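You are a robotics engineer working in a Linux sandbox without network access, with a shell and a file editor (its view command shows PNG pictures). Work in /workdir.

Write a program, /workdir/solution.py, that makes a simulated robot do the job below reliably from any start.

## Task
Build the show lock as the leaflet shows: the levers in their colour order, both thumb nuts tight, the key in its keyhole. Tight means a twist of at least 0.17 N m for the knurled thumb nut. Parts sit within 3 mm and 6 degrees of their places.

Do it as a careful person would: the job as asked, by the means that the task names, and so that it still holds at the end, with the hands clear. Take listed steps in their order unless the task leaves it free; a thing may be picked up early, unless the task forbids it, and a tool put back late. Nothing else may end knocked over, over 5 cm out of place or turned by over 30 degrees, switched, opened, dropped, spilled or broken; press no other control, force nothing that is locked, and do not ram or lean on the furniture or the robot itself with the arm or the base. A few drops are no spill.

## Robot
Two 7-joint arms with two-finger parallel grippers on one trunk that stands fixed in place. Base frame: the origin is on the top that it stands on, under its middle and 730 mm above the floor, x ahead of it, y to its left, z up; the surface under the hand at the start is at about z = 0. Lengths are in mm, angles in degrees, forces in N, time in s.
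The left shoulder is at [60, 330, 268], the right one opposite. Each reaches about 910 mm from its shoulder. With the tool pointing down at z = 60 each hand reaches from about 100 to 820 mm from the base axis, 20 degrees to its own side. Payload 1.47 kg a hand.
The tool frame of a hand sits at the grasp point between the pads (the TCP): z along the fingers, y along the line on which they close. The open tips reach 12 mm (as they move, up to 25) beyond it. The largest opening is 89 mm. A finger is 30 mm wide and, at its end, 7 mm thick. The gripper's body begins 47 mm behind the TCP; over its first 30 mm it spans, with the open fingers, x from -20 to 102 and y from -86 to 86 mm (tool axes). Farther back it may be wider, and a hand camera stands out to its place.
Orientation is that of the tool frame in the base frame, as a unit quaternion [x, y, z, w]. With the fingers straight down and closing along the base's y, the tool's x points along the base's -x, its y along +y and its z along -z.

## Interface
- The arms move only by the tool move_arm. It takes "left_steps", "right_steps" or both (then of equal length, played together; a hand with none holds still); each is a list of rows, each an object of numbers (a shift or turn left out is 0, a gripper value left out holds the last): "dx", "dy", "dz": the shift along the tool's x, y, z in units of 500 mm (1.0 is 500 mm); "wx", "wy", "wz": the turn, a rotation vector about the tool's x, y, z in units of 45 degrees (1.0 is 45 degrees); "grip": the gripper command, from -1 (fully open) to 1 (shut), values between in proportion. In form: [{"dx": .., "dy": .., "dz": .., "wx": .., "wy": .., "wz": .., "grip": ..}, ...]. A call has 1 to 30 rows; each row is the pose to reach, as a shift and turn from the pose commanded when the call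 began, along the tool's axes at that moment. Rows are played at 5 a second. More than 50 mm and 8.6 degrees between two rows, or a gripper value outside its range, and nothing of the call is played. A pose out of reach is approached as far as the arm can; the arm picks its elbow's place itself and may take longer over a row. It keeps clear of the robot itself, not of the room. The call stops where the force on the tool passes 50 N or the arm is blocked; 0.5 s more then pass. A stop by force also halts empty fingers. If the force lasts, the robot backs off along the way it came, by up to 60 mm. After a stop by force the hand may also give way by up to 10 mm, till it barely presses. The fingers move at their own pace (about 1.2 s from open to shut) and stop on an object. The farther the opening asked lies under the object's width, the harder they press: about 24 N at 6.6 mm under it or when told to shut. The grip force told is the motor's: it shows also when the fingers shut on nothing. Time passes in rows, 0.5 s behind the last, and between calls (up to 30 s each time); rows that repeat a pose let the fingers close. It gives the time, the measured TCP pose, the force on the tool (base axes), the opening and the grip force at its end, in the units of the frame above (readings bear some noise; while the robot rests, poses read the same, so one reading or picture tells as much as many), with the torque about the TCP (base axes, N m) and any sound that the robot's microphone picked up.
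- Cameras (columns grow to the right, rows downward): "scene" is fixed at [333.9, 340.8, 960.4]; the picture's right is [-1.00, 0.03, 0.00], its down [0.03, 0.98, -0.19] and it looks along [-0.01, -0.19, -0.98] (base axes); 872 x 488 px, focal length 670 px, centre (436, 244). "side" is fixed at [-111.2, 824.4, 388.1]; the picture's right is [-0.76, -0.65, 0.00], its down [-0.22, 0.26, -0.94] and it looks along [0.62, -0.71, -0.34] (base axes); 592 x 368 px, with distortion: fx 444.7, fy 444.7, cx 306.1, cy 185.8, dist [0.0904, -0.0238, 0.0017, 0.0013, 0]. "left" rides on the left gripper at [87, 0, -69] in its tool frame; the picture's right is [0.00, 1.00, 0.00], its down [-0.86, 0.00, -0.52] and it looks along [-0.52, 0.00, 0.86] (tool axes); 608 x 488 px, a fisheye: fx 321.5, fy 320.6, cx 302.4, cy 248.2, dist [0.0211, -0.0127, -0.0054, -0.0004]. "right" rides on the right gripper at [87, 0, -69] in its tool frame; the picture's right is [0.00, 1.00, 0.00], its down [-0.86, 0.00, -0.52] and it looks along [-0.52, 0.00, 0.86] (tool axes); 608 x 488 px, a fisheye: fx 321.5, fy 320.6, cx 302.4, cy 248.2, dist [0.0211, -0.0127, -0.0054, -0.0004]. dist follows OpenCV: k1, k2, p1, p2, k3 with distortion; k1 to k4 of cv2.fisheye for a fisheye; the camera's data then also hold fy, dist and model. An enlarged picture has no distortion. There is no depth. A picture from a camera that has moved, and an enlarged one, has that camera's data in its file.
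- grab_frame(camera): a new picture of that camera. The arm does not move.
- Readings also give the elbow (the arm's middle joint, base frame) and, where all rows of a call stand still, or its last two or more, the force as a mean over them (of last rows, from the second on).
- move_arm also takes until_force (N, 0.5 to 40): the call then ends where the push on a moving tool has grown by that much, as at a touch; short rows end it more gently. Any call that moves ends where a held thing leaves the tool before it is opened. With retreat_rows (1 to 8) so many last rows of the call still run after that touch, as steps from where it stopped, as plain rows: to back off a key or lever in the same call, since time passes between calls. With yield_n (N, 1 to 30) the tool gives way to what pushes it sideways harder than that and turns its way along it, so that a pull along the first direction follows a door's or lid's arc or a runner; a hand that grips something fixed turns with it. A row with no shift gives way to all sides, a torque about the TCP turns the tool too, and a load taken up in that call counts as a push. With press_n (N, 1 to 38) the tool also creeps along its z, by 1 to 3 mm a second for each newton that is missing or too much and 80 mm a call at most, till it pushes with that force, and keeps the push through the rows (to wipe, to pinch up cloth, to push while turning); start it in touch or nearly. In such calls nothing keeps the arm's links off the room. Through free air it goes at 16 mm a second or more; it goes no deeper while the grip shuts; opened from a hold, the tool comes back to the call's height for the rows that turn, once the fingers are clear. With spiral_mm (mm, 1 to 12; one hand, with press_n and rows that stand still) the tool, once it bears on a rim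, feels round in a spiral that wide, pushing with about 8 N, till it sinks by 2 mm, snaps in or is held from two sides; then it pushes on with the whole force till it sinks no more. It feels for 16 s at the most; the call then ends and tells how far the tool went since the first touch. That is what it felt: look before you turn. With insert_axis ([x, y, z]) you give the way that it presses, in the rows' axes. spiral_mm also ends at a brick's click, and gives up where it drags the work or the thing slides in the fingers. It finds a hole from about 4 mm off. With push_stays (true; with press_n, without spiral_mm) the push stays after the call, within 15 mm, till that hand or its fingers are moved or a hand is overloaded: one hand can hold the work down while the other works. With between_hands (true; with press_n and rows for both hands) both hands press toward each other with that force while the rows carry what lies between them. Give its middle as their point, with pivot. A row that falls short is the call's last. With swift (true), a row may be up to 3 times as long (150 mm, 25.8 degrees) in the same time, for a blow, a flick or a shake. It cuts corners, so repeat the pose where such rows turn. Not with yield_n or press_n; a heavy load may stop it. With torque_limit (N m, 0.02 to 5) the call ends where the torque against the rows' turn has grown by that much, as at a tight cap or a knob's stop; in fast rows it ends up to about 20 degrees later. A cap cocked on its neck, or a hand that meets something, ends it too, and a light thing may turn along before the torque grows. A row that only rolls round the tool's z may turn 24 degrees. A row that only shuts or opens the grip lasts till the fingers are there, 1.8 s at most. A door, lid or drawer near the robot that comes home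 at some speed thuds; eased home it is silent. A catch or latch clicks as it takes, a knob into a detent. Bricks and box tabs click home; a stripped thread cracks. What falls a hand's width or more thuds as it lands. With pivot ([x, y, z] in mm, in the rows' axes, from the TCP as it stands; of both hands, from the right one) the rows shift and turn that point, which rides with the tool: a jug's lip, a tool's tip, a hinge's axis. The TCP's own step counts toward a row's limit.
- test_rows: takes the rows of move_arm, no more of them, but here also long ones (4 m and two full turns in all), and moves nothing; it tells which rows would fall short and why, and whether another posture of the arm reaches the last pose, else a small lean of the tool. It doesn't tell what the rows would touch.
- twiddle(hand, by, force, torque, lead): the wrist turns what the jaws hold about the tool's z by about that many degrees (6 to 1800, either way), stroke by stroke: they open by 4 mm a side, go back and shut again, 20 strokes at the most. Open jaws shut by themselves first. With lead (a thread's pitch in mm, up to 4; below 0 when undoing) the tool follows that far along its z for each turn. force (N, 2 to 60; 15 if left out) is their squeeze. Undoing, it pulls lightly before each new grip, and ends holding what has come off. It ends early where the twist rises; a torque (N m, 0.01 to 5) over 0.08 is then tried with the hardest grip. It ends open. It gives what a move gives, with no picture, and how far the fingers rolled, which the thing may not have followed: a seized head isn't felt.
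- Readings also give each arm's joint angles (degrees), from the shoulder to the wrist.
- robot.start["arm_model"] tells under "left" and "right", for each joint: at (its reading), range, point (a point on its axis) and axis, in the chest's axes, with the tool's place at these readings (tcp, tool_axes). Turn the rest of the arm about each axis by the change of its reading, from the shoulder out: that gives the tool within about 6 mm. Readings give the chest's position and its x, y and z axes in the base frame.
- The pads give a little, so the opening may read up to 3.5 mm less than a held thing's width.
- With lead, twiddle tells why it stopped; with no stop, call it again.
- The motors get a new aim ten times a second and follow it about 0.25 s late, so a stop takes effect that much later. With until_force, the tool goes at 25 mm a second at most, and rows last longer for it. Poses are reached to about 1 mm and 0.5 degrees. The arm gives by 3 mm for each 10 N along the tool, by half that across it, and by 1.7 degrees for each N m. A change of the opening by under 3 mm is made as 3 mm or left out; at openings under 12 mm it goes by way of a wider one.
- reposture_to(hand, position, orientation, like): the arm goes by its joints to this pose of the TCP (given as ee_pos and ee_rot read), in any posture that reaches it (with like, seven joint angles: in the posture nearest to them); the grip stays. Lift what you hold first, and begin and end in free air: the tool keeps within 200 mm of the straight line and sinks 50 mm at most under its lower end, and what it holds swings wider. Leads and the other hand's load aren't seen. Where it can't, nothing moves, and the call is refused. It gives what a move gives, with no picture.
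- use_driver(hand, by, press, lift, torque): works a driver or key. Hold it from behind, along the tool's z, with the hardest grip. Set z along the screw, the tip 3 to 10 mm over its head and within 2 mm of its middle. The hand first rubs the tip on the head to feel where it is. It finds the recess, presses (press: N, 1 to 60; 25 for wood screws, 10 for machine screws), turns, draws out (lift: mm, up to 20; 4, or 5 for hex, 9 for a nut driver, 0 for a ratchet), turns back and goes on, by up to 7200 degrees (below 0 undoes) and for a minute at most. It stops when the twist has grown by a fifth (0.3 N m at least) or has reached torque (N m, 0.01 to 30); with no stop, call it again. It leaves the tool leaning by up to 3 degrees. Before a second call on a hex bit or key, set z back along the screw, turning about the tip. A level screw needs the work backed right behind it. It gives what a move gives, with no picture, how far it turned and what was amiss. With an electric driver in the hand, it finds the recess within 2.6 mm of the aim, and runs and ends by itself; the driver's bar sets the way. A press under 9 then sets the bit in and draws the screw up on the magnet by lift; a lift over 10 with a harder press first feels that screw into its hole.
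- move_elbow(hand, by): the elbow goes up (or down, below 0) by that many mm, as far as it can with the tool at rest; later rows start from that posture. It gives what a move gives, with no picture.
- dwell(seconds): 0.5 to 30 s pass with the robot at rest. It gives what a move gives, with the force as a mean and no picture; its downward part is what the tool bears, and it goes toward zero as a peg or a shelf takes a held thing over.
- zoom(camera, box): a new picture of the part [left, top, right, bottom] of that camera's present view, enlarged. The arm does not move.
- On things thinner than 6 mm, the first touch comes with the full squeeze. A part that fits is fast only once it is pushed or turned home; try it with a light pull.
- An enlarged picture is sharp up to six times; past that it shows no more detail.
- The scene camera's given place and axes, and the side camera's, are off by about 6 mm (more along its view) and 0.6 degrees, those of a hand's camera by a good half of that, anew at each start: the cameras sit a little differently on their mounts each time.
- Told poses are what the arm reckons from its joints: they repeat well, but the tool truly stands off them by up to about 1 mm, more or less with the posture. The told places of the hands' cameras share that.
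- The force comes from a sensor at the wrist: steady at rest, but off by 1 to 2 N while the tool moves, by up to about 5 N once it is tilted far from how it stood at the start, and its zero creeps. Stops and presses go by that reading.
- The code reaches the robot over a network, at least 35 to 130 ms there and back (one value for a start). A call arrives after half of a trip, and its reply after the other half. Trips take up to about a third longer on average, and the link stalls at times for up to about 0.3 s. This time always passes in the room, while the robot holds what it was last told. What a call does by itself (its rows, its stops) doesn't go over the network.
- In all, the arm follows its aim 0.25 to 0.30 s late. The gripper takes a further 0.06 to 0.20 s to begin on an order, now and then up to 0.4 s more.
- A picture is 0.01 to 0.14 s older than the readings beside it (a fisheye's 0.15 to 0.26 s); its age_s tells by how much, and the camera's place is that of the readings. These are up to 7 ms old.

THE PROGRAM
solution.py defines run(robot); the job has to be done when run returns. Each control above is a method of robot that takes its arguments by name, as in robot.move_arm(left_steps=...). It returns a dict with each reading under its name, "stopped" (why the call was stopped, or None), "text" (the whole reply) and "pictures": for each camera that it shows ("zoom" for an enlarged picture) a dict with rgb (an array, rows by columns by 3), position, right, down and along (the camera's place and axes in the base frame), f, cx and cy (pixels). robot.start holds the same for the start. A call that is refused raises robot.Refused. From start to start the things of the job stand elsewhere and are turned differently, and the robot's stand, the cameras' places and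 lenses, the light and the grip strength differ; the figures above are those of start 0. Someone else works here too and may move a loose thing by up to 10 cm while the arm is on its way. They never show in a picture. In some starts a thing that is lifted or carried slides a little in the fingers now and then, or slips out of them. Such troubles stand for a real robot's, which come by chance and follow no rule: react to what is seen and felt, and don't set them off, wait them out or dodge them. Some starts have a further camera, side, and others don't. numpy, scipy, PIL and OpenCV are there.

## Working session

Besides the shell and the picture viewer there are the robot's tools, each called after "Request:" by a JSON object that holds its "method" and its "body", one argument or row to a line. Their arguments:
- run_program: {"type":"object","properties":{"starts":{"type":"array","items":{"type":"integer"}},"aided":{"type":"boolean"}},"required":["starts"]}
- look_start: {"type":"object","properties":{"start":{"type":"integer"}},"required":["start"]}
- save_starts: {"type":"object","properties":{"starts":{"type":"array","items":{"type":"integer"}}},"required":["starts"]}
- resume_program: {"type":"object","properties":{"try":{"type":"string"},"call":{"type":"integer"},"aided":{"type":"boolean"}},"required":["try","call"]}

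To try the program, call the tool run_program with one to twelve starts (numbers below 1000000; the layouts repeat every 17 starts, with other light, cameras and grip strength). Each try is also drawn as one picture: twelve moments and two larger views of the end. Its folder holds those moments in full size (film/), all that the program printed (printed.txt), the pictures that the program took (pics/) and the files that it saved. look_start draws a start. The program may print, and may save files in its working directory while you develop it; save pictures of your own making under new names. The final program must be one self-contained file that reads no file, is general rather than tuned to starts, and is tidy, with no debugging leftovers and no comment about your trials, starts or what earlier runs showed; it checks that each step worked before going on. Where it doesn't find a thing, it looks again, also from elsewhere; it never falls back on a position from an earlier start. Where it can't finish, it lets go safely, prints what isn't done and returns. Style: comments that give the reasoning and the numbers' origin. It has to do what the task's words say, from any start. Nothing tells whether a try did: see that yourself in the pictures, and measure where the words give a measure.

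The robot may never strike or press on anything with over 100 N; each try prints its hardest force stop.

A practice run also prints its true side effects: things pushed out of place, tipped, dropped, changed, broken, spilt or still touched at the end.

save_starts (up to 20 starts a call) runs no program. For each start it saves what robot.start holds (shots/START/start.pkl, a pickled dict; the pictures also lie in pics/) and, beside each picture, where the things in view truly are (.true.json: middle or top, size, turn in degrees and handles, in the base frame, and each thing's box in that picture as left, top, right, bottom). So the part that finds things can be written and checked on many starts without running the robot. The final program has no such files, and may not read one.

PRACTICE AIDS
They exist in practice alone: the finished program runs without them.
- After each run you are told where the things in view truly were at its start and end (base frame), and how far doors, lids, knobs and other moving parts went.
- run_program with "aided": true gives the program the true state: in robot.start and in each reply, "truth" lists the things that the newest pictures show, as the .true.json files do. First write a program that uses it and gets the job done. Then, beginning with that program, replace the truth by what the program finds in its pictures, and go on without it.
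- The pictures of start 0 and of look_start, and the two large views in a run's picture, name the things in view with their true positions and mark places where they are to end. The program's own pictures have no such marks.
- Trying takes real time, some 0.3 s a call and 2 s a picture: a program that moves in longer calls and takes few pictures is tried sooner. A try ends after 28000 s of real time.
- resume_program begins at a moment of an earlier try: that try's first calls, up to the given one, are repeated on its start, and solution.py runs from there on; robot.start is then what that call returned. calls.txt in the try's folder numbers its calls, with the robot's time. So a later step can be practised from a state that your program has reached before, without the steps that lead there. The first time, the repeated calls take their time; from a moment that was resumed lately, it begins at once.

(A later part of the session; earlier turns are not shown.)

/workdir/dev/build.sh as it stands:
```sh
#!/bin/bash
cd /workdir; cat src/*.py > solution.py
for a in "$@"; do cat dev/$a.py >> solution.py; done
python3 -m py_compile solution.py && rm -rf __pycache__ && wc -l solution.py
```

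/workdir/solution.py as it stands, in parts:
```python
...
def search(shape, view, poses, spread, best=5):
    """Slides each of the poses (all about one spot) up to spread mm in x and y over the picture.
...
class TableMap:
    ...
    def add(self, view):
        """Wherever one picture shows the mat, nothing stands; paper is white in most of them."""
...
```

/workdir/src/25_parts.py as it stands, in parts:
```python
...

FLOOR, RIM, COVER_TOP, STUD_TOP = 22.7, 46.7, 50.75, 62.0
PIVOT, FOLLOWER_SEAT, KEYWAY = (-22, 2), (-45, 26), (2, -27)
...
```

```bash
cd /workdir && cat src/30_vision.py src/35_colour.py src/50_table.py
```

```text
# ---------------------------------------------------------------------------------------
# Pictures: projecting, searching for a shape, fitting it
# ---------------------------------------------------------------------------------------

class View:
    """One picture and its camera; fix is the camera's true pose in the frame of its told one."""

    def __init__(self, picture, fix=np.eye(4), blockers=()):
        self.picture = picture
        self.told = np.eye(4)
        axes = np.array([picture[k] for k in ("right", "down", "along")]).T
        self.told[:3, :3] = Rotation.from_matrix(axes).as_matrix()
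        self.told[:3, 3] = picture["position"]
        self.pose = self.told @ fix
        self.blockers = list(blockers)
        self.image = cv2.GaussianBlur(picture["rgb"].astype(np.float32), (0, 0), 0.8)
        self.heeded = np.ones(self.image.shape[:2], np.uint8)  # where edges count

    @property
    def eye(self):
        return self.pose[:3, 3]

    def project(self, points):
        p = self.picture
        x, y, z = np.moveaxis((points - self.eye) @ self.pose[:3, :3], -1, 0)
        if p.get("model") == "fisheye":
            r = np.hypot(x, y) + 1e-9
            angle = np.arctan2(r, z)
            scale = angle * np.polyval(np.r_[p["dist"][::-1], 1], angle ** 2) / r
        else:
            scale = 1 / np.maximum(z, 1e-3)
        return np.stack([p["cx"] + p["f"] * scale * x,
                         p["cy"] + p.get("fy", p["f"]) * scale * y], -1)

    def covers(self, uv, margin=4):
        height, width = self.image.shape[:2]
        return ((uv > margin) & (uv < [width - margin, height - margin])).all(-1)

    def colours(self, uv):
        """Colours at an (n, m, 2) array of picture coordinates; pixel centres lie at halves."""
        return cv2.remap(self.image, (uv - 0.5).astype(np.float32), None, cv2.INTER_LINEAR,
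                         borderMode=cv2.BORDER_REPLICATE)

    def heeds(self, uv):
        return cv2.remap(self.heeded, uv.astype(np.float32), None, cv2.INTER_NEAREST) > 0

    def shows(self, shape, T, others=()):
        """Which of the shape's edge points are in the picture and not hidden."""
        probes = apply(T, shape.probes)
        seen = shape.shows(apply(inv(T), self.eye)) & self.covers(self.project(probes))
        for other, U in [*others, *self.blockers]:
            seen[seen] = ~other.hides(apply(inv(U), probes[seen]), apply(inv(U), self.eye))
        return seen

    def along(self, point, z):
        """The place at height z that is seen where the point is."""
        return self.eye + (point - self.eye) * (z - self.eye[2]) / (point[2] - self.eye[2])

    def nearer_and_farther(self, shape, T, rises):
        """Poses that look much the same as T from here."""
        centre = apply(T, shape.centre)
        return [pose(*(self.along(centre, centre[2] + rise) - centre)) @ T for rise in rises]

    def model(self, shape, T):
        """The shape with the edges that are of use from this side."""
        return shape if unit(apply(inv(T), self.eye) - shape.centre)[2] > 0.55 else shape.whole


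def find_edges(view, points, tangents, reach):
    """Looks across each expected edge, reach mm to either side, for the real one.

    Returns the picture's normals (in mm per pixel) and how far off each edge is (mm, or nan).
    """
    uv = view.project(points)
    along = unit(view.project(points + 0.1 * tangents) - uv)
    across = along[:, ::-1] * [1, -1]
    mm = np.linalg.norm(points - view.eye, axis=1, keepdims=True) / view.picture["f"]
    span = max(reach / np.median(mm), 2.5)
    offsets = np.arange(-int(span) - 2, int(span) + 3)
    line = uv[:, None] + offsets[:, None] * across[:, None]
    profile = sum(view.colours(line + k * along[:, None]) for k in (-2, 0, 2)) / 3
    slope = np.linalg.norm(profile[:, 2:] - profile[:, :-2], axis=2) / 2
    left, middle, right = slope[:, :-2], slope[:, 1:-1], slope[:, 2:]
    # 2.5 grey levels a pixel stand clear of the grain; nearness counts for more than strength.
    peaks = (middle >= left) & (middle > right) & (middle > 2.5) & view.heeds(line[:, 2:-2])
    merit = peaks * np.sqrt(middle) * np.exp(-(offsets[2:-2] / span) ** 2)
    k = merit.argmax(1)
    a, b, c = (s[np.arange(len(k)), k] for s in (left, middle, right))
    offset = offsets[2:-2][k] + (a - c) / np.minimum(2 * (a - 2 * b + c), -1e-6)
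    return across * mm, np.where(peaks.any(1), offset * mm[:, 0], np.nan)


Fit = namedtuple("Fit", "pose score")


def fit(shape, T, views, freedom, reach=2.5, others=(), axes=None):
    """Moves the shape from pose T until its edges lie on those of the pictures.

    freedom is how far (mm, degrees) it may plausibly be from T, along and about axes, which
    ride on the shape and are level unless given. Rounded edges make a thing look some 0.15 mm
    fatter or thinner with the light; that is fitted too, lest it be taken for a change of
    distance. The score is the share of the visible edge that is found within 0.3 mm or 1.3 pixels.
    """
    axes = inv(T) @ pose(*apply(T, shape.centre)) if axes is None else axes
    start, stiffness, fat = T @ axes, np.diag(1 / np.square([*freedom, 0.15])), 0.0
    nudges = [axes @ step(0.01 * e) @ inv(axes) for e in np.eye(6)]

    def compare(view, seen):
        local, outward = shape.points[seen] + fat * shape.outward[seen], shape.outward[seen]
        points = apply(T, local)
        normals, miss = find_edges(view, points, shape.tangents[seen] @ T[:3, :3].T, span)
        nudged = np.array([apply(T @ d, local) for d in nudges] + [apply(T, local + 0.01 * outward)])
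        return normals, miss, 100 * ((view.project(nudged) - view.project(points)) * normals).sum(2).T

    for n, span in enumerate(np.r_[np.geomspace(reach, 0.5, 7), 0.5, 0.5]):
        if n % 4 == 0:
            showing = [view.shows(shape, T, others) for view in views]
            if min(seen.sum() for seen in showing) < 20:
                return Fit(T, 0.0)
        normals, miss, J = map(np.concatenate, zip(*map(compare, views, showing)))
        found, move = np.isfinite(miss), np.zeros(7)
        J, miss, strayed = J[found], miss[found], np.r_[between(start, T @ axes), fat]
        for _ in range(4):
            # Neighbouring points err alike, so each counts as a measurement good to 0.4 mm.
            weight = 1 / (1 + ((miss - J @ move) / (0.35 * span)) ** 2) ** 2 / 0.4 ** 2
            move = np.linalg.solve((J.T * weight) @ J + stiffness,
                                   (J.T * weight) @ miss - stiffness @ strayed)
        T, fat = T @ axes @ step(move[:6]) @ inv(axes), np.clip(fat + move[6], -0.3, 0.3)
    limit = np.maximum(0.3, 1.3 * np.linalg.norm(normals[found], axis=1))
    found[found] = np.abs(miss - J @ move) < limit
    # The short edges across a long thing count for as much as all those along it.
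    normals = unit(normals)
    weight = (normals @ inv(normals.T @ normals / len(normals) + 0.05 * np.eye(2)) * normals).sum(1)
    return Fit(T, np.average(found, weights=weight))


def best_fit(shape, starts, *arguments, **options):
    return max((fit(shape, T, *arguments, **options) for T in starts), key=lambda f: f.score)


def plan_grid(x, y, z, half_x, half_y, cell):
    gx, gy = np.meshgrid(np.arange(-half_x, half_x, cell), np.arange(-half_y, half_y, cell))
    return np.stack([gx + x, gy + y, np.full_like(gx, z)], -1)


def search(shape, view, poses, spread, best=5):
    """Slides each of the poses (all about one spot) up to spread mm in x and y over the picture.

    The picture is flattened onto the plane of the shape's edges, where a shift of the shape is
    a shift of its image. Edge directions are compared as doubled angles, so that it does not
    matter which side is the brighter. Returns the best few distinct poses.
    """
    cell = np.clip(shape.radius / 70, 0.3, 1.0)
    spot = np.median(apply(poses[0], shape.points), axis=0)
    spot[:2] = apply(poses[0], shape.centre)[:2]

    def flatten(points):
        rays = points - view.eye
        return (view.eye + rays * ((spot[2] - view.eye[2]) / rays[:, 2:]) - spot) @ [1, 1j, 0]

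    drawings = []
    for T in poses:
        seen = shape.shows(apply(inv(T), view.eye))
        at = flatten(apply(T, shape.points[seen]))
        along = flatten(apply(T, shape.points[seen] + 0.1 * shape.tangents[seen])) - at
        drawings.append((at, -along ** 2 / np.abs(along) / np.abs(along).sum()))
    half = max(np.abs(at).max() for at, _ in drawings) + 2
    uv = view.project(plan_grid(*spot, half + spread, half + spread, cell))
    flat = cv2.GaussianBlur(view.colours(uv), (0, 0), 0.8)
    g = cv2.Sobel(flat, cv2.CV_32F, 1, 0) / 8 + 1j * cv2.Sobel(flat, cv2.CV_32F, 0, 1) / 8
    edges = (g ** 2).sum(2) / ((np.abs(g) ** 2).sum(2) + 4.0 ** 2) * (view.covers(uv) & view.heeds(uv))
    edges = cv2.GaussianBlur(np.dstack([edges.real, edges.imag]).astype(np.float32), (0, 0), 1.2)
    results = []
    for T, (at, weight) in zip(poses, drawings):
        template = np.zeros((int(2 * half / cell),) * 2 + (2,), np.float32)
        rows, columns = np.round((np.array([at.imag, at.real]) + half) / cell).astype(int)
        np.add.at(template, (rows, columns), np.c_[weight.real, weight.imag])
        _, value, _, (dx, dy) = cv2.minMaxLoc(cv2.matchTemplate(edges, template, cv2.TM_CCORR))
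        results.append((value, pose(dx * cell - spread, dy * cell - spread) @ T))
    chosen = []
    for _, T in sorted(results, key=lambda r: -r[0]):
        if len(chosen) < best and all(np.abs(between(T, U)).max() > 5 for U in chosen):
            chosen.append(T)
    return chosen


# ---------------------------------------------------------------------------------------
# Colours, which say where to look
# ---------------------------------------------------------------------------------------

# Ranges of hue (degrees), saturation and brightness, once the mat is scaled to MAT.
MAT = np.array([96.0, 122.0, 99.0])
COLOURS = {
    "mat": ((85, 175), (0.11, 0.34), (45, 165)),
    "red": ((-15, 11), (0.45, 1), (90, 999)),
    "copper": ((11, 29), (0.5, 1), (90, 999)),
    "wood": ((20, 38), (0.28, 0.62), (95, 999)),
    "brass": ((37, 62), (0.42, 1), (75, 999)),
    "olive": ((62, 95), (0.42, 1), (75, 999)),
    "green": ((100, 160), (0.35, 1), (80, 999)),
    "blue": ((195, 240), (0.3, 1), (80, 999)),
    "purple": ((255, 310), (0.25, 1), (80, 999)),
    "steel": ((-30, 330), (0, 0.17), (125, 999)),
    "black": ((-30, 330), (0, 0.35), (0, 88)),
}


def mat_colour(rgb):
    """The mat is the one big greenish area; it tells the light and the camera's colour cast."""
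    r, g, b = np.moveaxis(rgb.astype(float), -1, 0)
    return np.median(rgb[(g > 1.1 * r) & (g > 1.05 * b) & (g > 40)], axis=0)


def coloured(rgb, mat, name):
    hsv = cv2.cvtColor((rgb * (MAT / mat)).astype(np.float32), cv2.COLOR_RGB2HSV)
    hsv[..., 0] = (hsv[..., 0] + 30) % 360 - 30
    low, high = np.transpose(COLOURS[name])
    return ((hsv >= low) & (hsv <= high)).all(-1)


# ---------------------------------------------------------------------------------------
# The table from above: where the hand has room, and where a part may be
# ---------------------------------------------------------------------------------------

def disc(size):
    return cv2.getStructuringElement(cv2.MORPH_ELLIPSE, (int(size), int(size)))


def opened(mask, size):
    return cv2.morphologyEx(mask.astype(np.uint8), cv2.MORPH_OPEN, np.ones((size, size))) > 0


def covered(view, uv, things, margin):
    """Which of these picture coordinates the things cover, with a margin in pixels."""
    mask = np.zeros(view.image.shape[:2], np.uint8)
    for shape, T in things:
        for block in shape.blocks:
            cv2.fillConvexPoly(mask, cv2.convexHull(view.project(apply(T, block)).astype(np.int32)), 1)
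    mask = cv2.dilate(mask, disc(2 * margin + 1))
    return cv2.remap(mask, uv.astype(np.float32), None, cv2.INTER_NEAREST) > 0


class TableMap:
    """A plan of the table in cells of a square millimetre."""

    def __init__(self, feet):
        self.grid = plan_grid(330, 150, 0, 430, 610, 1.0)
        self.free = np.zeros(self.grid.shape[:2], bool)
        self.whiteness = np.zeros(self.free.shape, np.int16)
        self.leaflet = np.zeros(self.free.shape)  # its height
        # How far each cell is from the robot's own feet. They hide and shade the mat round them.
        self.apart = np.min([np.linalg.norm(self.grid[..., :2] - centre, axis=2) - radius
                             for centre, radius in feet], axis=0)

    def add(self, view):
        """Wherever one picture shows the mat, nothing stands; paper is white in most of them."""
        uv = view.project(self.grid)
        rays = self.grid - view.eye
        good = view.covers(uv) & (np.hypot(rays[..., 0], rays[..., 1]) < -1.3 * rays[..., 2])
        good &= ~covered(view, uv, view.blockers, 6)
        rgb, mat = view.colours(uv), mat_colour(view.image)
        self.free |= opened(coloured(rgb, mat, "mat") & good, 7)
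        self.whiteness += good * (2 * coloured(rgb, mat, "steel") - 1)
        self.raise_leaflet()

    def raise_leaflet(self):
        """White paper beyond the parts is a leaflet, which rises 1.6 mm for each mm, up to 270 mm.

        Its upper half hangs over the mat, so there it counts for nothing that the mat was seen.
        """
        white = opened((self.whiteness > 0) & ~self.free & (self.grid[..., 0] > 450), 6)
        paper = np.cumsum(cv2.dilate(white.astype(np.uint8), np.ones((41, 1))), axis=1) > 0
        upper_half = np.cumsum(paper & ~self.free, axis=1) > 80
        self.leaflet = np.minimum(1.6 * np.cumsum(paper, axis=1), 270) * (~self.free | upper_half)

    def cells(self, points):
        return np.round(points[..., :2] - self.grid[0, 0, :2]).astype(np.int32)

    def index(self, points):
        return tuple(np.clip(self.cells(points)[:, ::-1], 0, np.array(self.free.shape) - 1).T)

    def on_mat(self, points):
        return self.free[self.index(points)].all()

    def in_leaflet(self, points):
        return (np.maximum(points[:, 2], 0) < self.leaflet[self.index(points)]).any()

    def explain(self, shape, T):
        """What the pictures showed here is a known thing, which is drawn wherever it now is."""
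        mask = np.zeros(self.free.shape, np.uint8)
        cv2.fillConvexPoly(mask, cv2.convexHull(self.cells(apply(T, shape.corners))), 1)
        mask = cv2.dilate(mask, disc(17)) > 0
        self.whiteness[mask] = 0
        if shape.lowest(T) < 5:
            self.free |= mask
        self.raise_leaflet()

    def room(self, things, clutter):
        """Returns a function: by how many mm (up to 14) do these points miss everything?

        clutter is the height assumed for whatever is neither mat nor known.
        """
        # To the left of the last of the mat, the table has ended.
        table = np.cumsum(self.free[::-1], axis=0)[::-1] > 0
        unknown = opened(table & ~self.free, 3) & (self.apart > 30)
        heights = np.select([self.apart < 0, self.leaflet > 0, unknown],
                            [999, self.leaflet, clutter]).astype(np.float32)
        for shape, T in things:
            for prism, block in zip(shape.prisms, shape.blocks):
                corners = apply(T, block)
                cells = self.cells(corners)
                upright = lean_of(T @ prism.frame) < 10
                line = cells[len(cells) // 2:] if upright else cv2.convexHull(cells)
                layer = cv2.fillPoly(np.zeros_like(heights), [line], corners[:, 2].max())
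                heights = np.maximum(heights, layer)
        margins = np.array([0, 1, 2, 4, 8, 14])
        layers = np.array([cv2.dilate(heights, disc(2 * m + 1)) for m in margins])

        def room(points):
            i, j = self.index(points)
            # Finger tips may just graze what they stand over; the arm gives that much.
            return margins[(points[:, 2] + 0.5 > layers[:, i, j]).all(1)].max(initial=-1)
        return room


def colour_mark(shape):
    """The point of an upright shape that the middle of its patch of colour shows."""
    return {CASE: (0, 0, 30), BLOCK: (0, 0, 30), COVER: (-4, 10, 16), LATCH: (10, 0, 12),
            BOLT: (6, 0, 12)}.get(shape, (0, 0, 0.6 * shape.high[2]))


def patches(view, part, lookalikes=(), fallen=False):
    """Places where the picture shows about as much of the part's colour as the part has.

    A fallen part may show much less of it, and lie on anything.
    """
    cell, half = 1.2, 0.8 * view.eye[2]
    height = part.rests[0] + colour_mark(part.shape)[2]
    grid = plan_grid(*view.eye[:2], min(height, FLOOR) if fallen else height, half, half, cell)
    uv = view.project(grid)
    seen = view.covers(uv) & (np.linalg.norm(grid[..., :2] - view.eye[:2], axis=2) < half)
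    seen &= ~covered(view, uv, view.blockers, 6)
    rgb, mat = view.colours(uv), mat_colour(view.image)
    ground, wood = coloured(rgb, mat, "mat"), coloured(rgb, mat, "wood")
    mask = coloured(rgb, mat, part.colour) & ~ground & seen & ~covered(view, uv, lookalikes, 2)
    mask = cv2.morphologyEx(opened(mask, 2).astype(np.uint8), cv2.MORPH_CLOSE,
                            disc(7 if part.shape.radius > 35 and part.colour == "steel" else 3))
    # Things lie on the mat or on wooden rests; the leaflet's pictures do not.
    ground |= wood & (len(part.rests) > 1 or fallen)
    ground |= coloured(rgb, mat, "black") & fallen
    _, labels, stats, centres = cv2.connectedComponentsWithStats(mask)
    cut = set(labels[cv2.dilate((~seen).astype(np.uint8), disc(5)) > 0])
    least, most = np.multiply(part.patch, (0.3, 1.5) if fallen else 1) / cell ** 2
    found = []
    for label, (_, _, width, depth, count) in enumerate(stats):
        compact = max(width, depth) * cell < 2 * part.shape.radius + part.shape.high[2] + 4
        if label not in cut and compact and least < count < most:
            spot = grid[0, 0] + np.r_[centres[label] * cell, 0]
            near = (np.linalg.norm(grid - spot, axis=2) < part.shape.radius + 25) & seen
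            if ground[near].mean() > (0.15 if fallen else 0.3):
                found.append(spot)
    return sorted(found, key=lambda spot: np.linalg.norm(spot - view.eye))


def heed_colour(view, part, mat, spot):
    """Lets only edges by a lever's colour count, lest its shape be fitted to another lever."""
    if part.shape is LEVER:
        # Brightened, so that its shaded sides count too. Brass that mirrors the mat looks olive.
        names = ("brass", "olive") if part.colour == "brass" else (part.colour,)
        mask = opened(sum(coloured(1.8 * view.image, mat, name) for name in names), 2)
        margin = 2 * view.picture["f"] / np.linalg.norm(spot - view.eye)
        view.heeded = cv2.dilate(mask.astype(np.uint8), disc(2 * margin))
    return view


def yaw_step(shape):
    """Between turns so close together, the part's ends move by less than 3 mm."""
    return np.clip(150 / shape.radius, 2.5, 10)


def recognise(part, view, spot):
    """Tries the part upright, at every turn and resting height, about the spot of its colour."""
    shape, mark, fits = part.shape, colour_mark(part.shape), []
    for rest in part.rests:
        # The cover may have slid half off its rest.
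        leans = [(12, 0), (-12, 0), (0, 14), (0, -14)] if rest == 9 else [(0, 0)]
        poses = [pose(*view.along(spot, rest + mark[2]), yaw, *lean) @ inv(pose(*mark))
                 for yaw in np.arange(0, part.period or 1, yaw_step(shape)) for lean in leans]
        starts = search(shape, view, poses, 6 + 0.15 * shape.radius, 4)
        fits.append(best_fit(shape, starts, [view], lying_freedom(shape)))
    return max(fits, key=lambda f: f.score)


@cache
def attitudes(part, level):
    """Directions of the part that may point down, on level ground or else anywhere."""
    # A spiral spreads them evenly, 20 degrees apart.
    z, a = np.linspace(-1, 1, 101), 2.4 * np.arange(101)
    chosen = []
    for down in np.c_[np.sqrt(1 - z * z) * np.cos(a), np.sqrt(1 - z * z) * np.sin(a), z]:
        down = part.shape.settles(down) if level else down
        # Long things do not come to rest on end, nor the cover with its knob down.
        on_end = np.ptp(part.shape.corners @ down) > 75 or part.shape is COVER and down[2] > 0
        if not on_end and all(angle(apply(pose(yaw=turn), down), other) > 12
                              for other in chosen for turn in part.turns):
            chosen.append(down)
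    return chosen


def recognise_fallen(part, view, spot, known, level):
    """Tries the part in those attitudes, on whatever is known to be there."""
    shape, ray = part.shape, np.array([view.along(spot, z) for z in range(70, 0, -1)])
    floor = max(ray[other.contains(apply(inv(T), ray)), 2].max(initial=0) for other, T in known)
    poses = []
    for down in attitudes(part, level):
        T = shape.laid(pose(), down)
        centre = apply(T, shape.centre)
        poses += [pose(*view.along(spot, floor + centre[2]), yaw) @ pose(*-centre) @ T
                  for yaw in np.arange(0, 360, 1.5 * yaw_step(shape))]
    # Seen edge on it would fit any straight line; such poses are left to views from elsewhere.
    sizes = np.array([ConvexHull(view.project(apply(T, shape.corners))).volume for T in poses])
    poses = list(compress(poses, sizes > 0.4 * sizes.max()))
    starts = search(shape.whole, view, poses, 10 + 0.6 * shape.radius, 12)
    return best_fit(shape.whole, starts, [view], (9, 9, 9, 12, 12, 12), 3,
                    [thing for thing in known if thing[0] is not COVER])


def lying_freedom(shape):
    """A thing at rest may have shifted and turned, but hardly risen or tipped."""
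    if shape is COVER:
        return 9, 9, 9, 9, 9, 9
    return 9, 9, (5 if shape is CASE else 0.5), 0.3, 0.3, 9
```

```bash
cd /workdir && cat src/65_plan.py; dev/build.sh; python3 -m pyflakes solution.py 2>&1 | head; awk 'length>100' solution.py | wc -l;  awk '{ if (length>m) m=length } END {print m}' solution.py
```

```text
# ---------------------------------------------------------------------------------------
# Planning: which arm, which grip, and by way of which place
# ---------------------------------------------------------------------------------------

LATCH_OUT = 13.0  # the latch goes in this far out, so that the fingers stay outside the wall
SLACK = 10.0      # the fingers come down this much wider than the part
SNUG = 5.0        # or this much, where there is no more room
CLUTTER = 18.0    # the rests are this high; few other things on the mat are higher

Plan = namedtuple("Plan", "cost arm grip gap target", defaults=(None,))


def hover(T):
    """Where the hand waits and looks: 115 mm off, partly above and partly behind."""
    return raised(T @ pose(z=-69), 46)


def lift(T):
    """The way up with a part: off its rest, then along the fingers till the key is out of its block."""
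    return raised(T, 12), raised(T @ pose(z=-34), 12), hover(T)


def pushing(grip, out):
    """The shut fingers, leaning as in that grip, with their edge this far from the latch's nose."""
    # The nose, at y = -6, meets the middle of one finger, 16 mm above its tip.
    return downward(51 + out, -2.5, 20, 0, 180 - lean_of(grip.pose)) @ pose(-15, 0, 16 - tip_reach(0))


def release(arm, part, grip):
    """The best attitude in which to let a held part go: cost, pose, and its pose at rest.

    Best is to end upright, with little to topple and little to fall once the hand is down.
    """
    shape, hand = part.shape, apply(grip.pose, hand_points(grip.width + SNUG))
    attitudes = [np.eye(4)] + [pose(pitch=180)] * part.flips
    attitudes += [downward(0, 0, 0, 0, tilt) @ inv(grip.pose) for tilt in range(-70, 61, 5)]
    options = []
    for T in attitudes:
        if 180 - lean_of(T @ grip.pose) < arm.most_tilt:
            down = shape.settles(-T[2, :3])
            low = min(shape.lowest(T), apply(T, hand)[:, 2].min())
            cost = part.off_upright(down) / 3 + angle(-T[2, :3], down) / 8 + shape.lowest(T) - low
            T = pose(*-apply(T, shape.centre)[:2], -low) @ T
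            options.append((cost, T, down))
    cost, T, down = min(options, key=lambda option: option[0])
    return cost, T, shape.laid(T, down)


class Planner(Bench):
    def endings(self, part):
        """Every way to put the part in that leaves the hand room."""
        # The grips are made to fit the case as it is at the part's turn; only the key's lean over it.
        later = [(p.shape, self.where(p)) for p in self.parts[self.parts.index(part) + 1:] if p.seated]
        room = self.map.room(self.things(part) if part is self.key else self.surroundings(part) + later, 0)
        for arm, grip, turn in product(self.arms, part.grips, part.turns):
            target = part.seat @ pose(LATCH_OUT * (part.shape is LATCH), yaw=turn)
            T = self.case.pose @ target @ grip.pose
            if room(apply(T, hand_points(grip.width))) >= 2:
                cost = 1.5 * arm.strain(T) + grip.penalty + 4 * part.failures(T)
                yield Plan(cost, arm, grip, grip.width + SNUG, target)

    def approaches(self, part):
        """Returns a function: the ways in which the arms can come at the part with a grip."""
        room, wary = (self.map.room(self.ribs_and_things(part), height) for height in (CLUTTER, 45))

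        def ways(grip):
            T = part.pose @ grip.pose
            # Shutting a little too far shows whether anything else would be caught as well.
            if lean_of(T) < 122 or room(apply(T, hand_points(max(0, grip.width - 2)))) < 0:
                return []
            options = []
            for slack, tightness in ((SLACK, 0), (SNUG, 2)) if grip.width else ((0, 0),):
                points = hand_points(grip.width + slack)
                points = np.vstack([apply(T @ pose(z=-back), points) for back in (0, 15, 40)])
                if (margin := room(points)) >= 0:
                    options.append((16 / (2 + margin) + tightness + 4 * (wary(points) < 0), slack))
            if not options:
                return []
            cost, slack = min(options)
            return [Plan(cost + 8 * part.failures(T) + arm.strain(T) + 3 * (arm is not self.active),
                         arm, grip, grip.width + slack) for arm in self.arms if arm.strain(T) < np.inf]
        return ways

    def can_work(self, arm, T, gap):
        """The robot keeps clear of its own left foot, so toward that a little must be to spare."""
        toward = self.left.shoulder[:2] - T[:2, 3]
        if np.linalg.norm(toward) < 220 and abs(arm.gap - gap) > 3.5:
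            # Reach is tested with the fingers as they stand.
            arm.set_gap(gap)
        return arm.reaches(hover(T), T, pose(*2 * unit(toward)) @ T, *lift(T))

    def first_in_reach(self, plans, stations):
        """The cheapest plan whose stations, each a pose and a gap, its arm can reach."""
        plans, tested = sorted((p for p in plans if p.cost < np.inf), key=lambda p: p.cost), {}
        for arm in dict.fromkeys(p.arm for p in plans):
            self.use(arm)
            own = [p for p in plans if p.arm is arm]
            bearing, distance = arm.polar(stations(own[0])[0][0])[:2]
            if distance < 150:
                # The shoulder bulges to its right. Coming from that side, it leaves the hand most room.
                arm.retire(bearing - 20)
            for plan in own[:150]:
                for T, gap in stations(plan):
                    key = arm.side, (np.round(T, 2) + 0.0).tobytes()
                    if key not in tested:
                        tested[key] = self.can_work(arm, T, gap)
                    if not tested[key]:
                        break
                else:
                    return plan
        return None

    def plan(self, part):
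        """How to take the part, if it can be; without a target it has to be moved first."""
        def at_part(plan):
            return [(part.pose @ plan.grip.pose, plan.gap)]

        def at_case(plan):
            push = self.case.pose @ part.seat @ pushing(plan.grip, LATCH_OUT + 5), 0
            return ([(self.case.pose @ plan.target @ plan.grip.pose, plan.grip.width + SNUG)]
                    + [push] * (part.shape is LATCH))

        ways, every = self.approaches(part), [e for e in self.endings(part) if e.cost < np.inf]
        # It is only turned over if there is no way to put it in as it lies.
        every = [e for e in every if lean_of(part.pose @ e.grip.pose) > 122] or every
        # Rather than come to an awkward ending, or one that has failed, the part changes hands.
        for most in (20, 45):
            endings = [ending for ending in every if ending.cost - ending.grip.penalty < most]
            direct = [way._replace(cost=way.cost + ending.cost, target=ending.target)
                      for ending in endings for way in ways(ending.grip) if way.arm is ending.arm]
            part.ending = self.first_in_reach(direct, lambda plan: at_part(plan) + at_case(plan))
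            if part.ending:
                return part.ending
            part.ending = self.first_in_reach(endings, at_case)
            if part.ending:
                break
        else:
            raise OutOfReach(f"no arm can reach the place of the {part.name}")
        moves = []
        for grip in chain(part.pinch_grips(), part.turners):
            moves += [way._replace(cost=way.cost + grip.penalty + release(way.arm, part, grip)[0])
                      for way in ways(grip)]
        return self.first_in_reach(moves, at_part)

    def plan_drag(self, part, goal):
        """Where to set the shut fingers on the part, to draw it along to that pose."""
        ways, room = self.approaches(part), self.map.room(self.ribs_and_things(part), CLUTTER)
        track = [part.pose @ step(share * between(part.pose, goal)) for share in np.linspace(0, 1, 9)]
        plans = [way._replace(cost=way.cost + grip.penalty) for grip in part.presses()
                 if all(room(apply(T @ grip.pose, hand_points(0))) >= 0 for T in track)
                 for way in ways(grip)]
        return self.first_in_reach(plans, lambda p: [(T @ p.grip.pose, 0) for T in track[::8]])

    def ways_out(self, part):
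        """Poses to which a hemmed-in part could be dragged for a better hold, the best first."""
        room = self.map.room(self.ribs_and_things(part), CLUTTER)
        points, holds = apply(part.pose, part.shape.whole.points), list(part.pinch_grips())
        hands = [apply(part.pose @ grip.pose, hand_points(grip.width + SNUG))
                 for grip in holds[::len(holds) // 40 + 1] + part.grips]
        # It may lean on something at first, but must not plough on through it.
        leeway = 16 * (room(points + 4 * UP) < 0)

        def merit(v):
            track = np.linspace(0, v, int(np.linalg.norm(v) / 7) + 1)[1:]
            margins = np.array([[room(points + u + up * UP) for up in (1, 4, 10)] for u in track])
            ploughed = np.linalg.norm(track[margins[:, 1] < 0], axis=1).max(initial=0)
            return (np.mean(np.minimum(margins, 8) + 8 * (margins >= 0))
                    - 2 * max(0, ploughed - leeway) - 20 * (margins[-1, 1] < 0)
                    + 10 * any(room(hand + v) >= 1 for hand in hands)
                    - np.linalg.norm(v) / 30 + self.chance.uniform(0, 1))

        shifts = [apply(pose(yaw=a), [length, 0, 0])
                  for a, length in product(range(0, 360, 15), (15, 30, 60, 100, 150))]
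        return [pose(*v) @ part.pose for v in sorted(shifts, key=merit, reverse=True)[:6]]

    def plan_slide(self):
        """How to slide the case away from the left foot, and by what shift.

        42 mm keeps it within the 5 cm that anything may end from where it was.
        """
        case, room = self.case, self.map.room(self.surroundings(), CLUTTER)
        plans = [way for ways in [self.approaches(case)] for grip in case.grips for way in ways(grip)]
        away = unit((case.pose[:3, 3] - self.left.shoulder) * [1, 1, 0])
        footprint = apply(case.pose, CASE.points) * [1, 1, 0]
        for length, turn in product((42, 28), (0, 25, -25, 50, -50)):
            shift = length * apply(pose(yaw=turn), away)
            ends = case.pose, pose(*shift) @ case.pose
            if min(room(footprint + share * shift) for share in (0.5, 1)) >= 2:
                if plan := self.first_in_reach(plans, lambda p: [(T @ p.grip.pose, p.gap) for T in ends]):
                    return plan, shift
        return None, None

    def free_place(self, arm, part):
        """Where on the mat this arm can let the part go, and how the part will lie there."""
        room, grip, then = self.map.room(self.ribs_and_things(part), 45), self.held, part.ending
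        _, T, resting = release(arm, part, grip)
        tool, next_tool = T @ grip.pose, resting @ then.grip.pose
        points = [apply(U, part.shape.points[::6]) * [1, 1, 0] for U in (T, resting)]
        # What stands about may be taller than assumed, so the wrist keeps well above it.
        hand = hand_points(grip.width + SLACK)
        points.append(apply(tool, hand) - np.outer(hand[:, 2] < -120, 60 * UP))
        ready = lean_of(next_tool) > 122
        if ready:
            points.append(apply(next_tool, hand_points(then.grip.width + SLACK)))
        points, options = np.vstack(points).clip((-np.inf, -np.inf, 0)), []
        for x, y in product(range(160, 480, 20), range(-140, 500, 20)):
            if room(np.array([[x, y, 0]])) == 14 and self.map.on_mat(np.array([[x, y + 90, 0]])):
                for place in (pose(x, y, 0, yaw) for yaw in range(0, 360, 30)):
                    margin = room(apply(place, points))
                    if margin >= 4 and (cost := arm.strain(place @ tool)) < np.inf:
                        cost += 24 / margin + 4 * part.failures(place, within=50)
                        cost += then.arm.strain(place @ next_tool if ready else place @ tool)
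                        # Both arms are at ease from 230 mm off the left foot.
                        cost += max(0, 230 - np.linalg.norm((x, y) - self.left.shoulder[:2])) / 10
                        options.append((cost + np.linalg.norm((place - arm.pose)[:2, 3]) / 300, place))
        for _, place in sorted(options, key=lambda option: option[0])[:60]:
            if arm.reaches(hover(place @ tool), place @ tool):
                part.failed.append(place)
                return place @ T, place @ resting
        raise Trouble(f"there is no free place for the {part.name}")


2295 solution.py
python3.13: No module named pyflakes
45
111
```

```bash
cd /workdir && cat > dev/lint.py <<'EOF'
import ast,re,collections
src=open('/workdir/solution.py').read(); t=ast.parse(src)
words=collections.Counter(re.findall(r'[A-Za-z_]\w*',re.sub(r'#.*','',src)))
names=set()
for n in ast.walk(t):
    if isinstance(n,(ast.FunctionDef,ast.ClassDef)): names.add(n.name)
    if isinstance(n,ast.alias): names.add(n.asname or n.name)
    if isinstance(n,ast.Attribute) and isinstance(n.ctx,ast.Store): names.add(n.attr)
for n in t.body:
    if isinstance(n,ast.Assign):
        for x in ast.walk(n):
            if isinstance(x,ast.Name) and isinstance(x.ctx,ast.Store): names.add(x.id)
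print('once only:',[n for n in names if words[n]<2])
for f in ast.walk(t):
    if isinstance(f,ast.FunctionDef):
        st={x.id for x in ast.walk(f) if isinstance(x,ast.Name) and isinstance(x.ctx,ast.Store)}|{a.arg for a in f.args.args}
        ld={x.id for x in ast.walk(f) if isinstance(x,ast.Name) and isinstance(x.ctx,ast.Load)}
        u=st-ld-{'_','self'}
        if u: print(f.name,u)
import builtins
defined=names|set(dir(builtins))|{x.id for x in ast.walk(t) if isinstance(x,ast.Name) and isinstance(x.ctx,ast.Store)}|{x.arg for x in ast.walk(t) if isinstance(x,ast.arg)}|{x.name for x in ast.walk(t) if isinstance(x,ast.ExceptHandler)}
print('undefined:',{x.id for x in ast.walk(t) if isinstance(x,ast.Name)}-defined)
EOF
python3 dev/lint.py; python3 - <<'EOF'
import re
s="it turns too hard, or the strokes slip, at about 0.36 N m"
print(re.search(r"too hard.* ([\d.]+) N m", s)[1])
EOF
grep -n "print(" solution.py; grep -n "open(" solution.py; mkdir -p keep/src_030 && cp src/*.py keep/src_030/
```

```text
once only: ['COVER_TOP']
undefined: set()
0.36
2240:                print(f"Another attempt is needed: {trouble}.")
2269:                print(f"A step has to be done again: {setback}.")
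2291:        print("The lock is built.")
2294:        print(f"Giving up: {trouble}. Not done: {missing}.")
```

```bash
cd /workdir && sed -i 's/^FLOOR, RIM, COVER_TOP, STUD_TOP = 22.7, 46.7, 50.75, 62.0/FLOOR, RIM, STUD_TOP = 22.7, 46.7, 62.0/' src/25_parts.py && dev/build.sh && cp solution.py /tmp/before.py && grep -n '.\{101,\}' src/*.py
```

```text
2295 solution.py
src/20_shapes.py:40:    return np.c_[at_height(xy, z), at_height(t, 0), at_height(t[:, ::-1] * [1, -1], 0), np.ones(count)]
src/20_shapes.py:50:                 at_height(unit(after + before)[:, ::-1] * [1, -1], 0), np.where(bend > 0.25, 1, bend)]
src/20_shapes.py:63:        self.blocks = [apply(p.frame, np.vstack([at_height(p.outer, p.z0), at_height(p.outer, p.z1)]))
src/20_shapes.py:76:            rims = {"top": ([p.outer, *holes], p.z1), "foot": ([p.outer], p.z0), "under": (holes, p.z0)}
src/20_shapes.py:140:        seen = (across > 0.3) & (np.abs((rays * self.outward).sum(1)) < 1.01 * across * self.bend[:, 0])
src/20_shapes.py:148:        middles = np.c_[self.origin + np.c_[j, i] * self.CELL, (self.top[i, j] + self.bottom[i, j]) / 2]
src/20_shapes.py:172:        T = middle @ step(np.r_[0, 0, 0, unit(axis) * angle(T[:3, :3] @ down, -UP)]) @ inv(middle) @ T
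src/30_vision.py:112:        nudged = np.array([apply(T @ d, local) for d in nudges] + [apply(T, local + 0.01 * outward)])
src/30_vision.py:113:        return normals, miss, 100 * ((view.project(nudged) - view.project(points)) * normals).sum(2).T
src/30_vision.py:171:    edges = (g ** 2).sum(2) / ((np.abs(g) ** 2).sum(2) + 4.0 ** 2) * (view.covers(uv) & view.heeds(uv))
src/40_arm.py:24:    return Shape(*(Prism(rect(-half, half, *sorted((side * near, side * far))), tip - 60, end, (), "")
src/40_arm.py:206:            reply = self.call("test_rows", **self.rows([poses[i] for i in keep] + list(then), self.pose))
src/40_arm.py:220:        like = SWUNG if swung else [-self.sign * float(bearing), -20, 0, 120, 0, 75, self.sign * twist]
src/40_arm.py:238:        tilt, outward = 180 - lean_of(T), 90 - angle(T[:3, 2], (T[:3, 3] - self.shoulder) * [1, 1, 0])
src/45_job.py:22:    return [Grip(frame @ downward(x, 0, z, yaw, tilt) @ pose(-15 * np.sign(tilt), 0, depth - tip_reach(width)),
src/45_job.py:58:        return abs(turn - 90) if self.shape is KEY else min(turn, 180 - turn) if self.flips else turn
src/45_job.py:80:                        yield Grip(grip, width, (abs(tilt) + abs(roll) + abs(x)) / 10 + (9 - depth) / 2)
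src/45_job.py:89:                yield from corner_grips(inv(self.pose) @ pose(*spot[:2], 0, yaw), 0, points[under, 2].max(),
src/45_job.py:90:                                        0, 0, [(0, tilt)], np.linalg.norm(spot - middle) / 10 + tilt / 5)
src/45_job.py:98:             grips=grips(43, 0, 3, 13.4, [0]) + corner_grips(pose(), 28, 24, 23, 13.4, [(0, 25)], 6),
src/45_job.py:118:             pinches=[Pinch((0, 0, z), ROUND, 13.6) for z in (3, 25, 29)] + [Pinch((0, 0, 16), Z, 32)])]
src/45_job.py:124:                          grips=grips(27, 0, -1.5, 30, [0, 180]) + grips(27, 0, 0.3, 30, [0, 180], 9),
src/45_job.py:139:                   pinches=[Pinch((0, 0, z), ROUND, 23) for z in (6, 11)] + [Pinch((0, 0, 6.5), Z, 13)])
src/50_table.py:18:            cv2.fillConvexPoly(mask, cv2.convexHull(view.project(apply(T, block)).astype(np.int32)), 1)
src/60_bench.py:91:        for twist, dx, dy in ((140, 50, 0), (70, 0, 50), (0, 50, -50), (-70, 0, -50), (-140, 50, 50)):
src/60_bench.py:97:                starts = [search(CASE, view, [self.case.pose @ pose(z=z, yaw=a) for a in (-2, 0, 2)], 20)[0]
src/60_bench.py:184:        on_case = CASE.contains(apply(inv(self.case.pose), np.reshape(spots, (-1, 3))) * [1, 1, 0] + UP)
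src/60_bench.py:194:        elif thorough and part.shape is not LEVER and np.linalg.norm(arm.pose[:2, 3] - last[:2]) < 200:
src/60_bench.py:198:            view = heed_colour(arm.look_closely(spot[None], 1.6 * part.shape.radius + 14), part, mat, spot)
src/60_bench.py:211:               and np.linalg.norm(apply(self.where(p), shape.centre) - centre) < 12 for p in self.parts):
src/60_bench.py:216:        starts = [U for V in (T, over) for U in first.nearer_and_farther(shape, V, range(-24, 25, 3))]
src/60_bench.py:219:            options = [first, heed_colour(second, part, mat, centre)], [9] * 6, 2.5, self.hiders(part)
src/60_bench.py:352:            turned = best_fit(shape, [found.pose @ pose(yaw=a) for a in range(10, part.period, 10)], *options)
src/65_plan.py:19:    """The way up with a part: off its rest, then along the fingers till the key is out of its block."""
src/65_plan.py:26:    return downward(51 + out, -2.5, 20, 0, 180 - lean_of(grip.pose)) @ pose(-15, 0, 16 - tip_reach(0))
src/65_plan.py:52:        # The grips are made to fit the case as it is at the part's turn; only the key's lean over it.
src/65_plan.py:53:        later = [(p.shape, self.where(p)) for p in self.parts[self.parts.index(part) + 1:] if p.seated]
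src/65_plan.py:54:        room = self.map.room(self.things(part) if part is self.key else self.surroundings(part) + later, 0)
src/65_plan.py:81:                         arm, grip, grip.width + slack) for arm in self.arms if arm.strain(T) < np.inf]
src/65_plan.py:100:                # The shoulder bulges to its right. Coming from that side, it leaves the hand most room.
src/65_plan.py:148:        track = [part.pose @ step(share * between(part.pose, goal)) for share in np.linspace(0, 1, 9)]
src/65_plan.py:182:        plans = [way for ways in [self.approaches(case)] for grip in case.grips for way in ways(grip)]
src/65_plan.py:189:                if plan := self.first_in_reach(plans, lambda p: [(T @ p.grip.pose, p.gap) for T in ends]):
src/65_plan.py:215:                        options.append((cost + np.linalg.norm((place - arm.pose)[:2, 3]) / 300, place))
src/70_build.py:353:        if part.shape is LEVER and (part is self.levers[-1] or misplacement(part, part.pose)[1] > 2):
```

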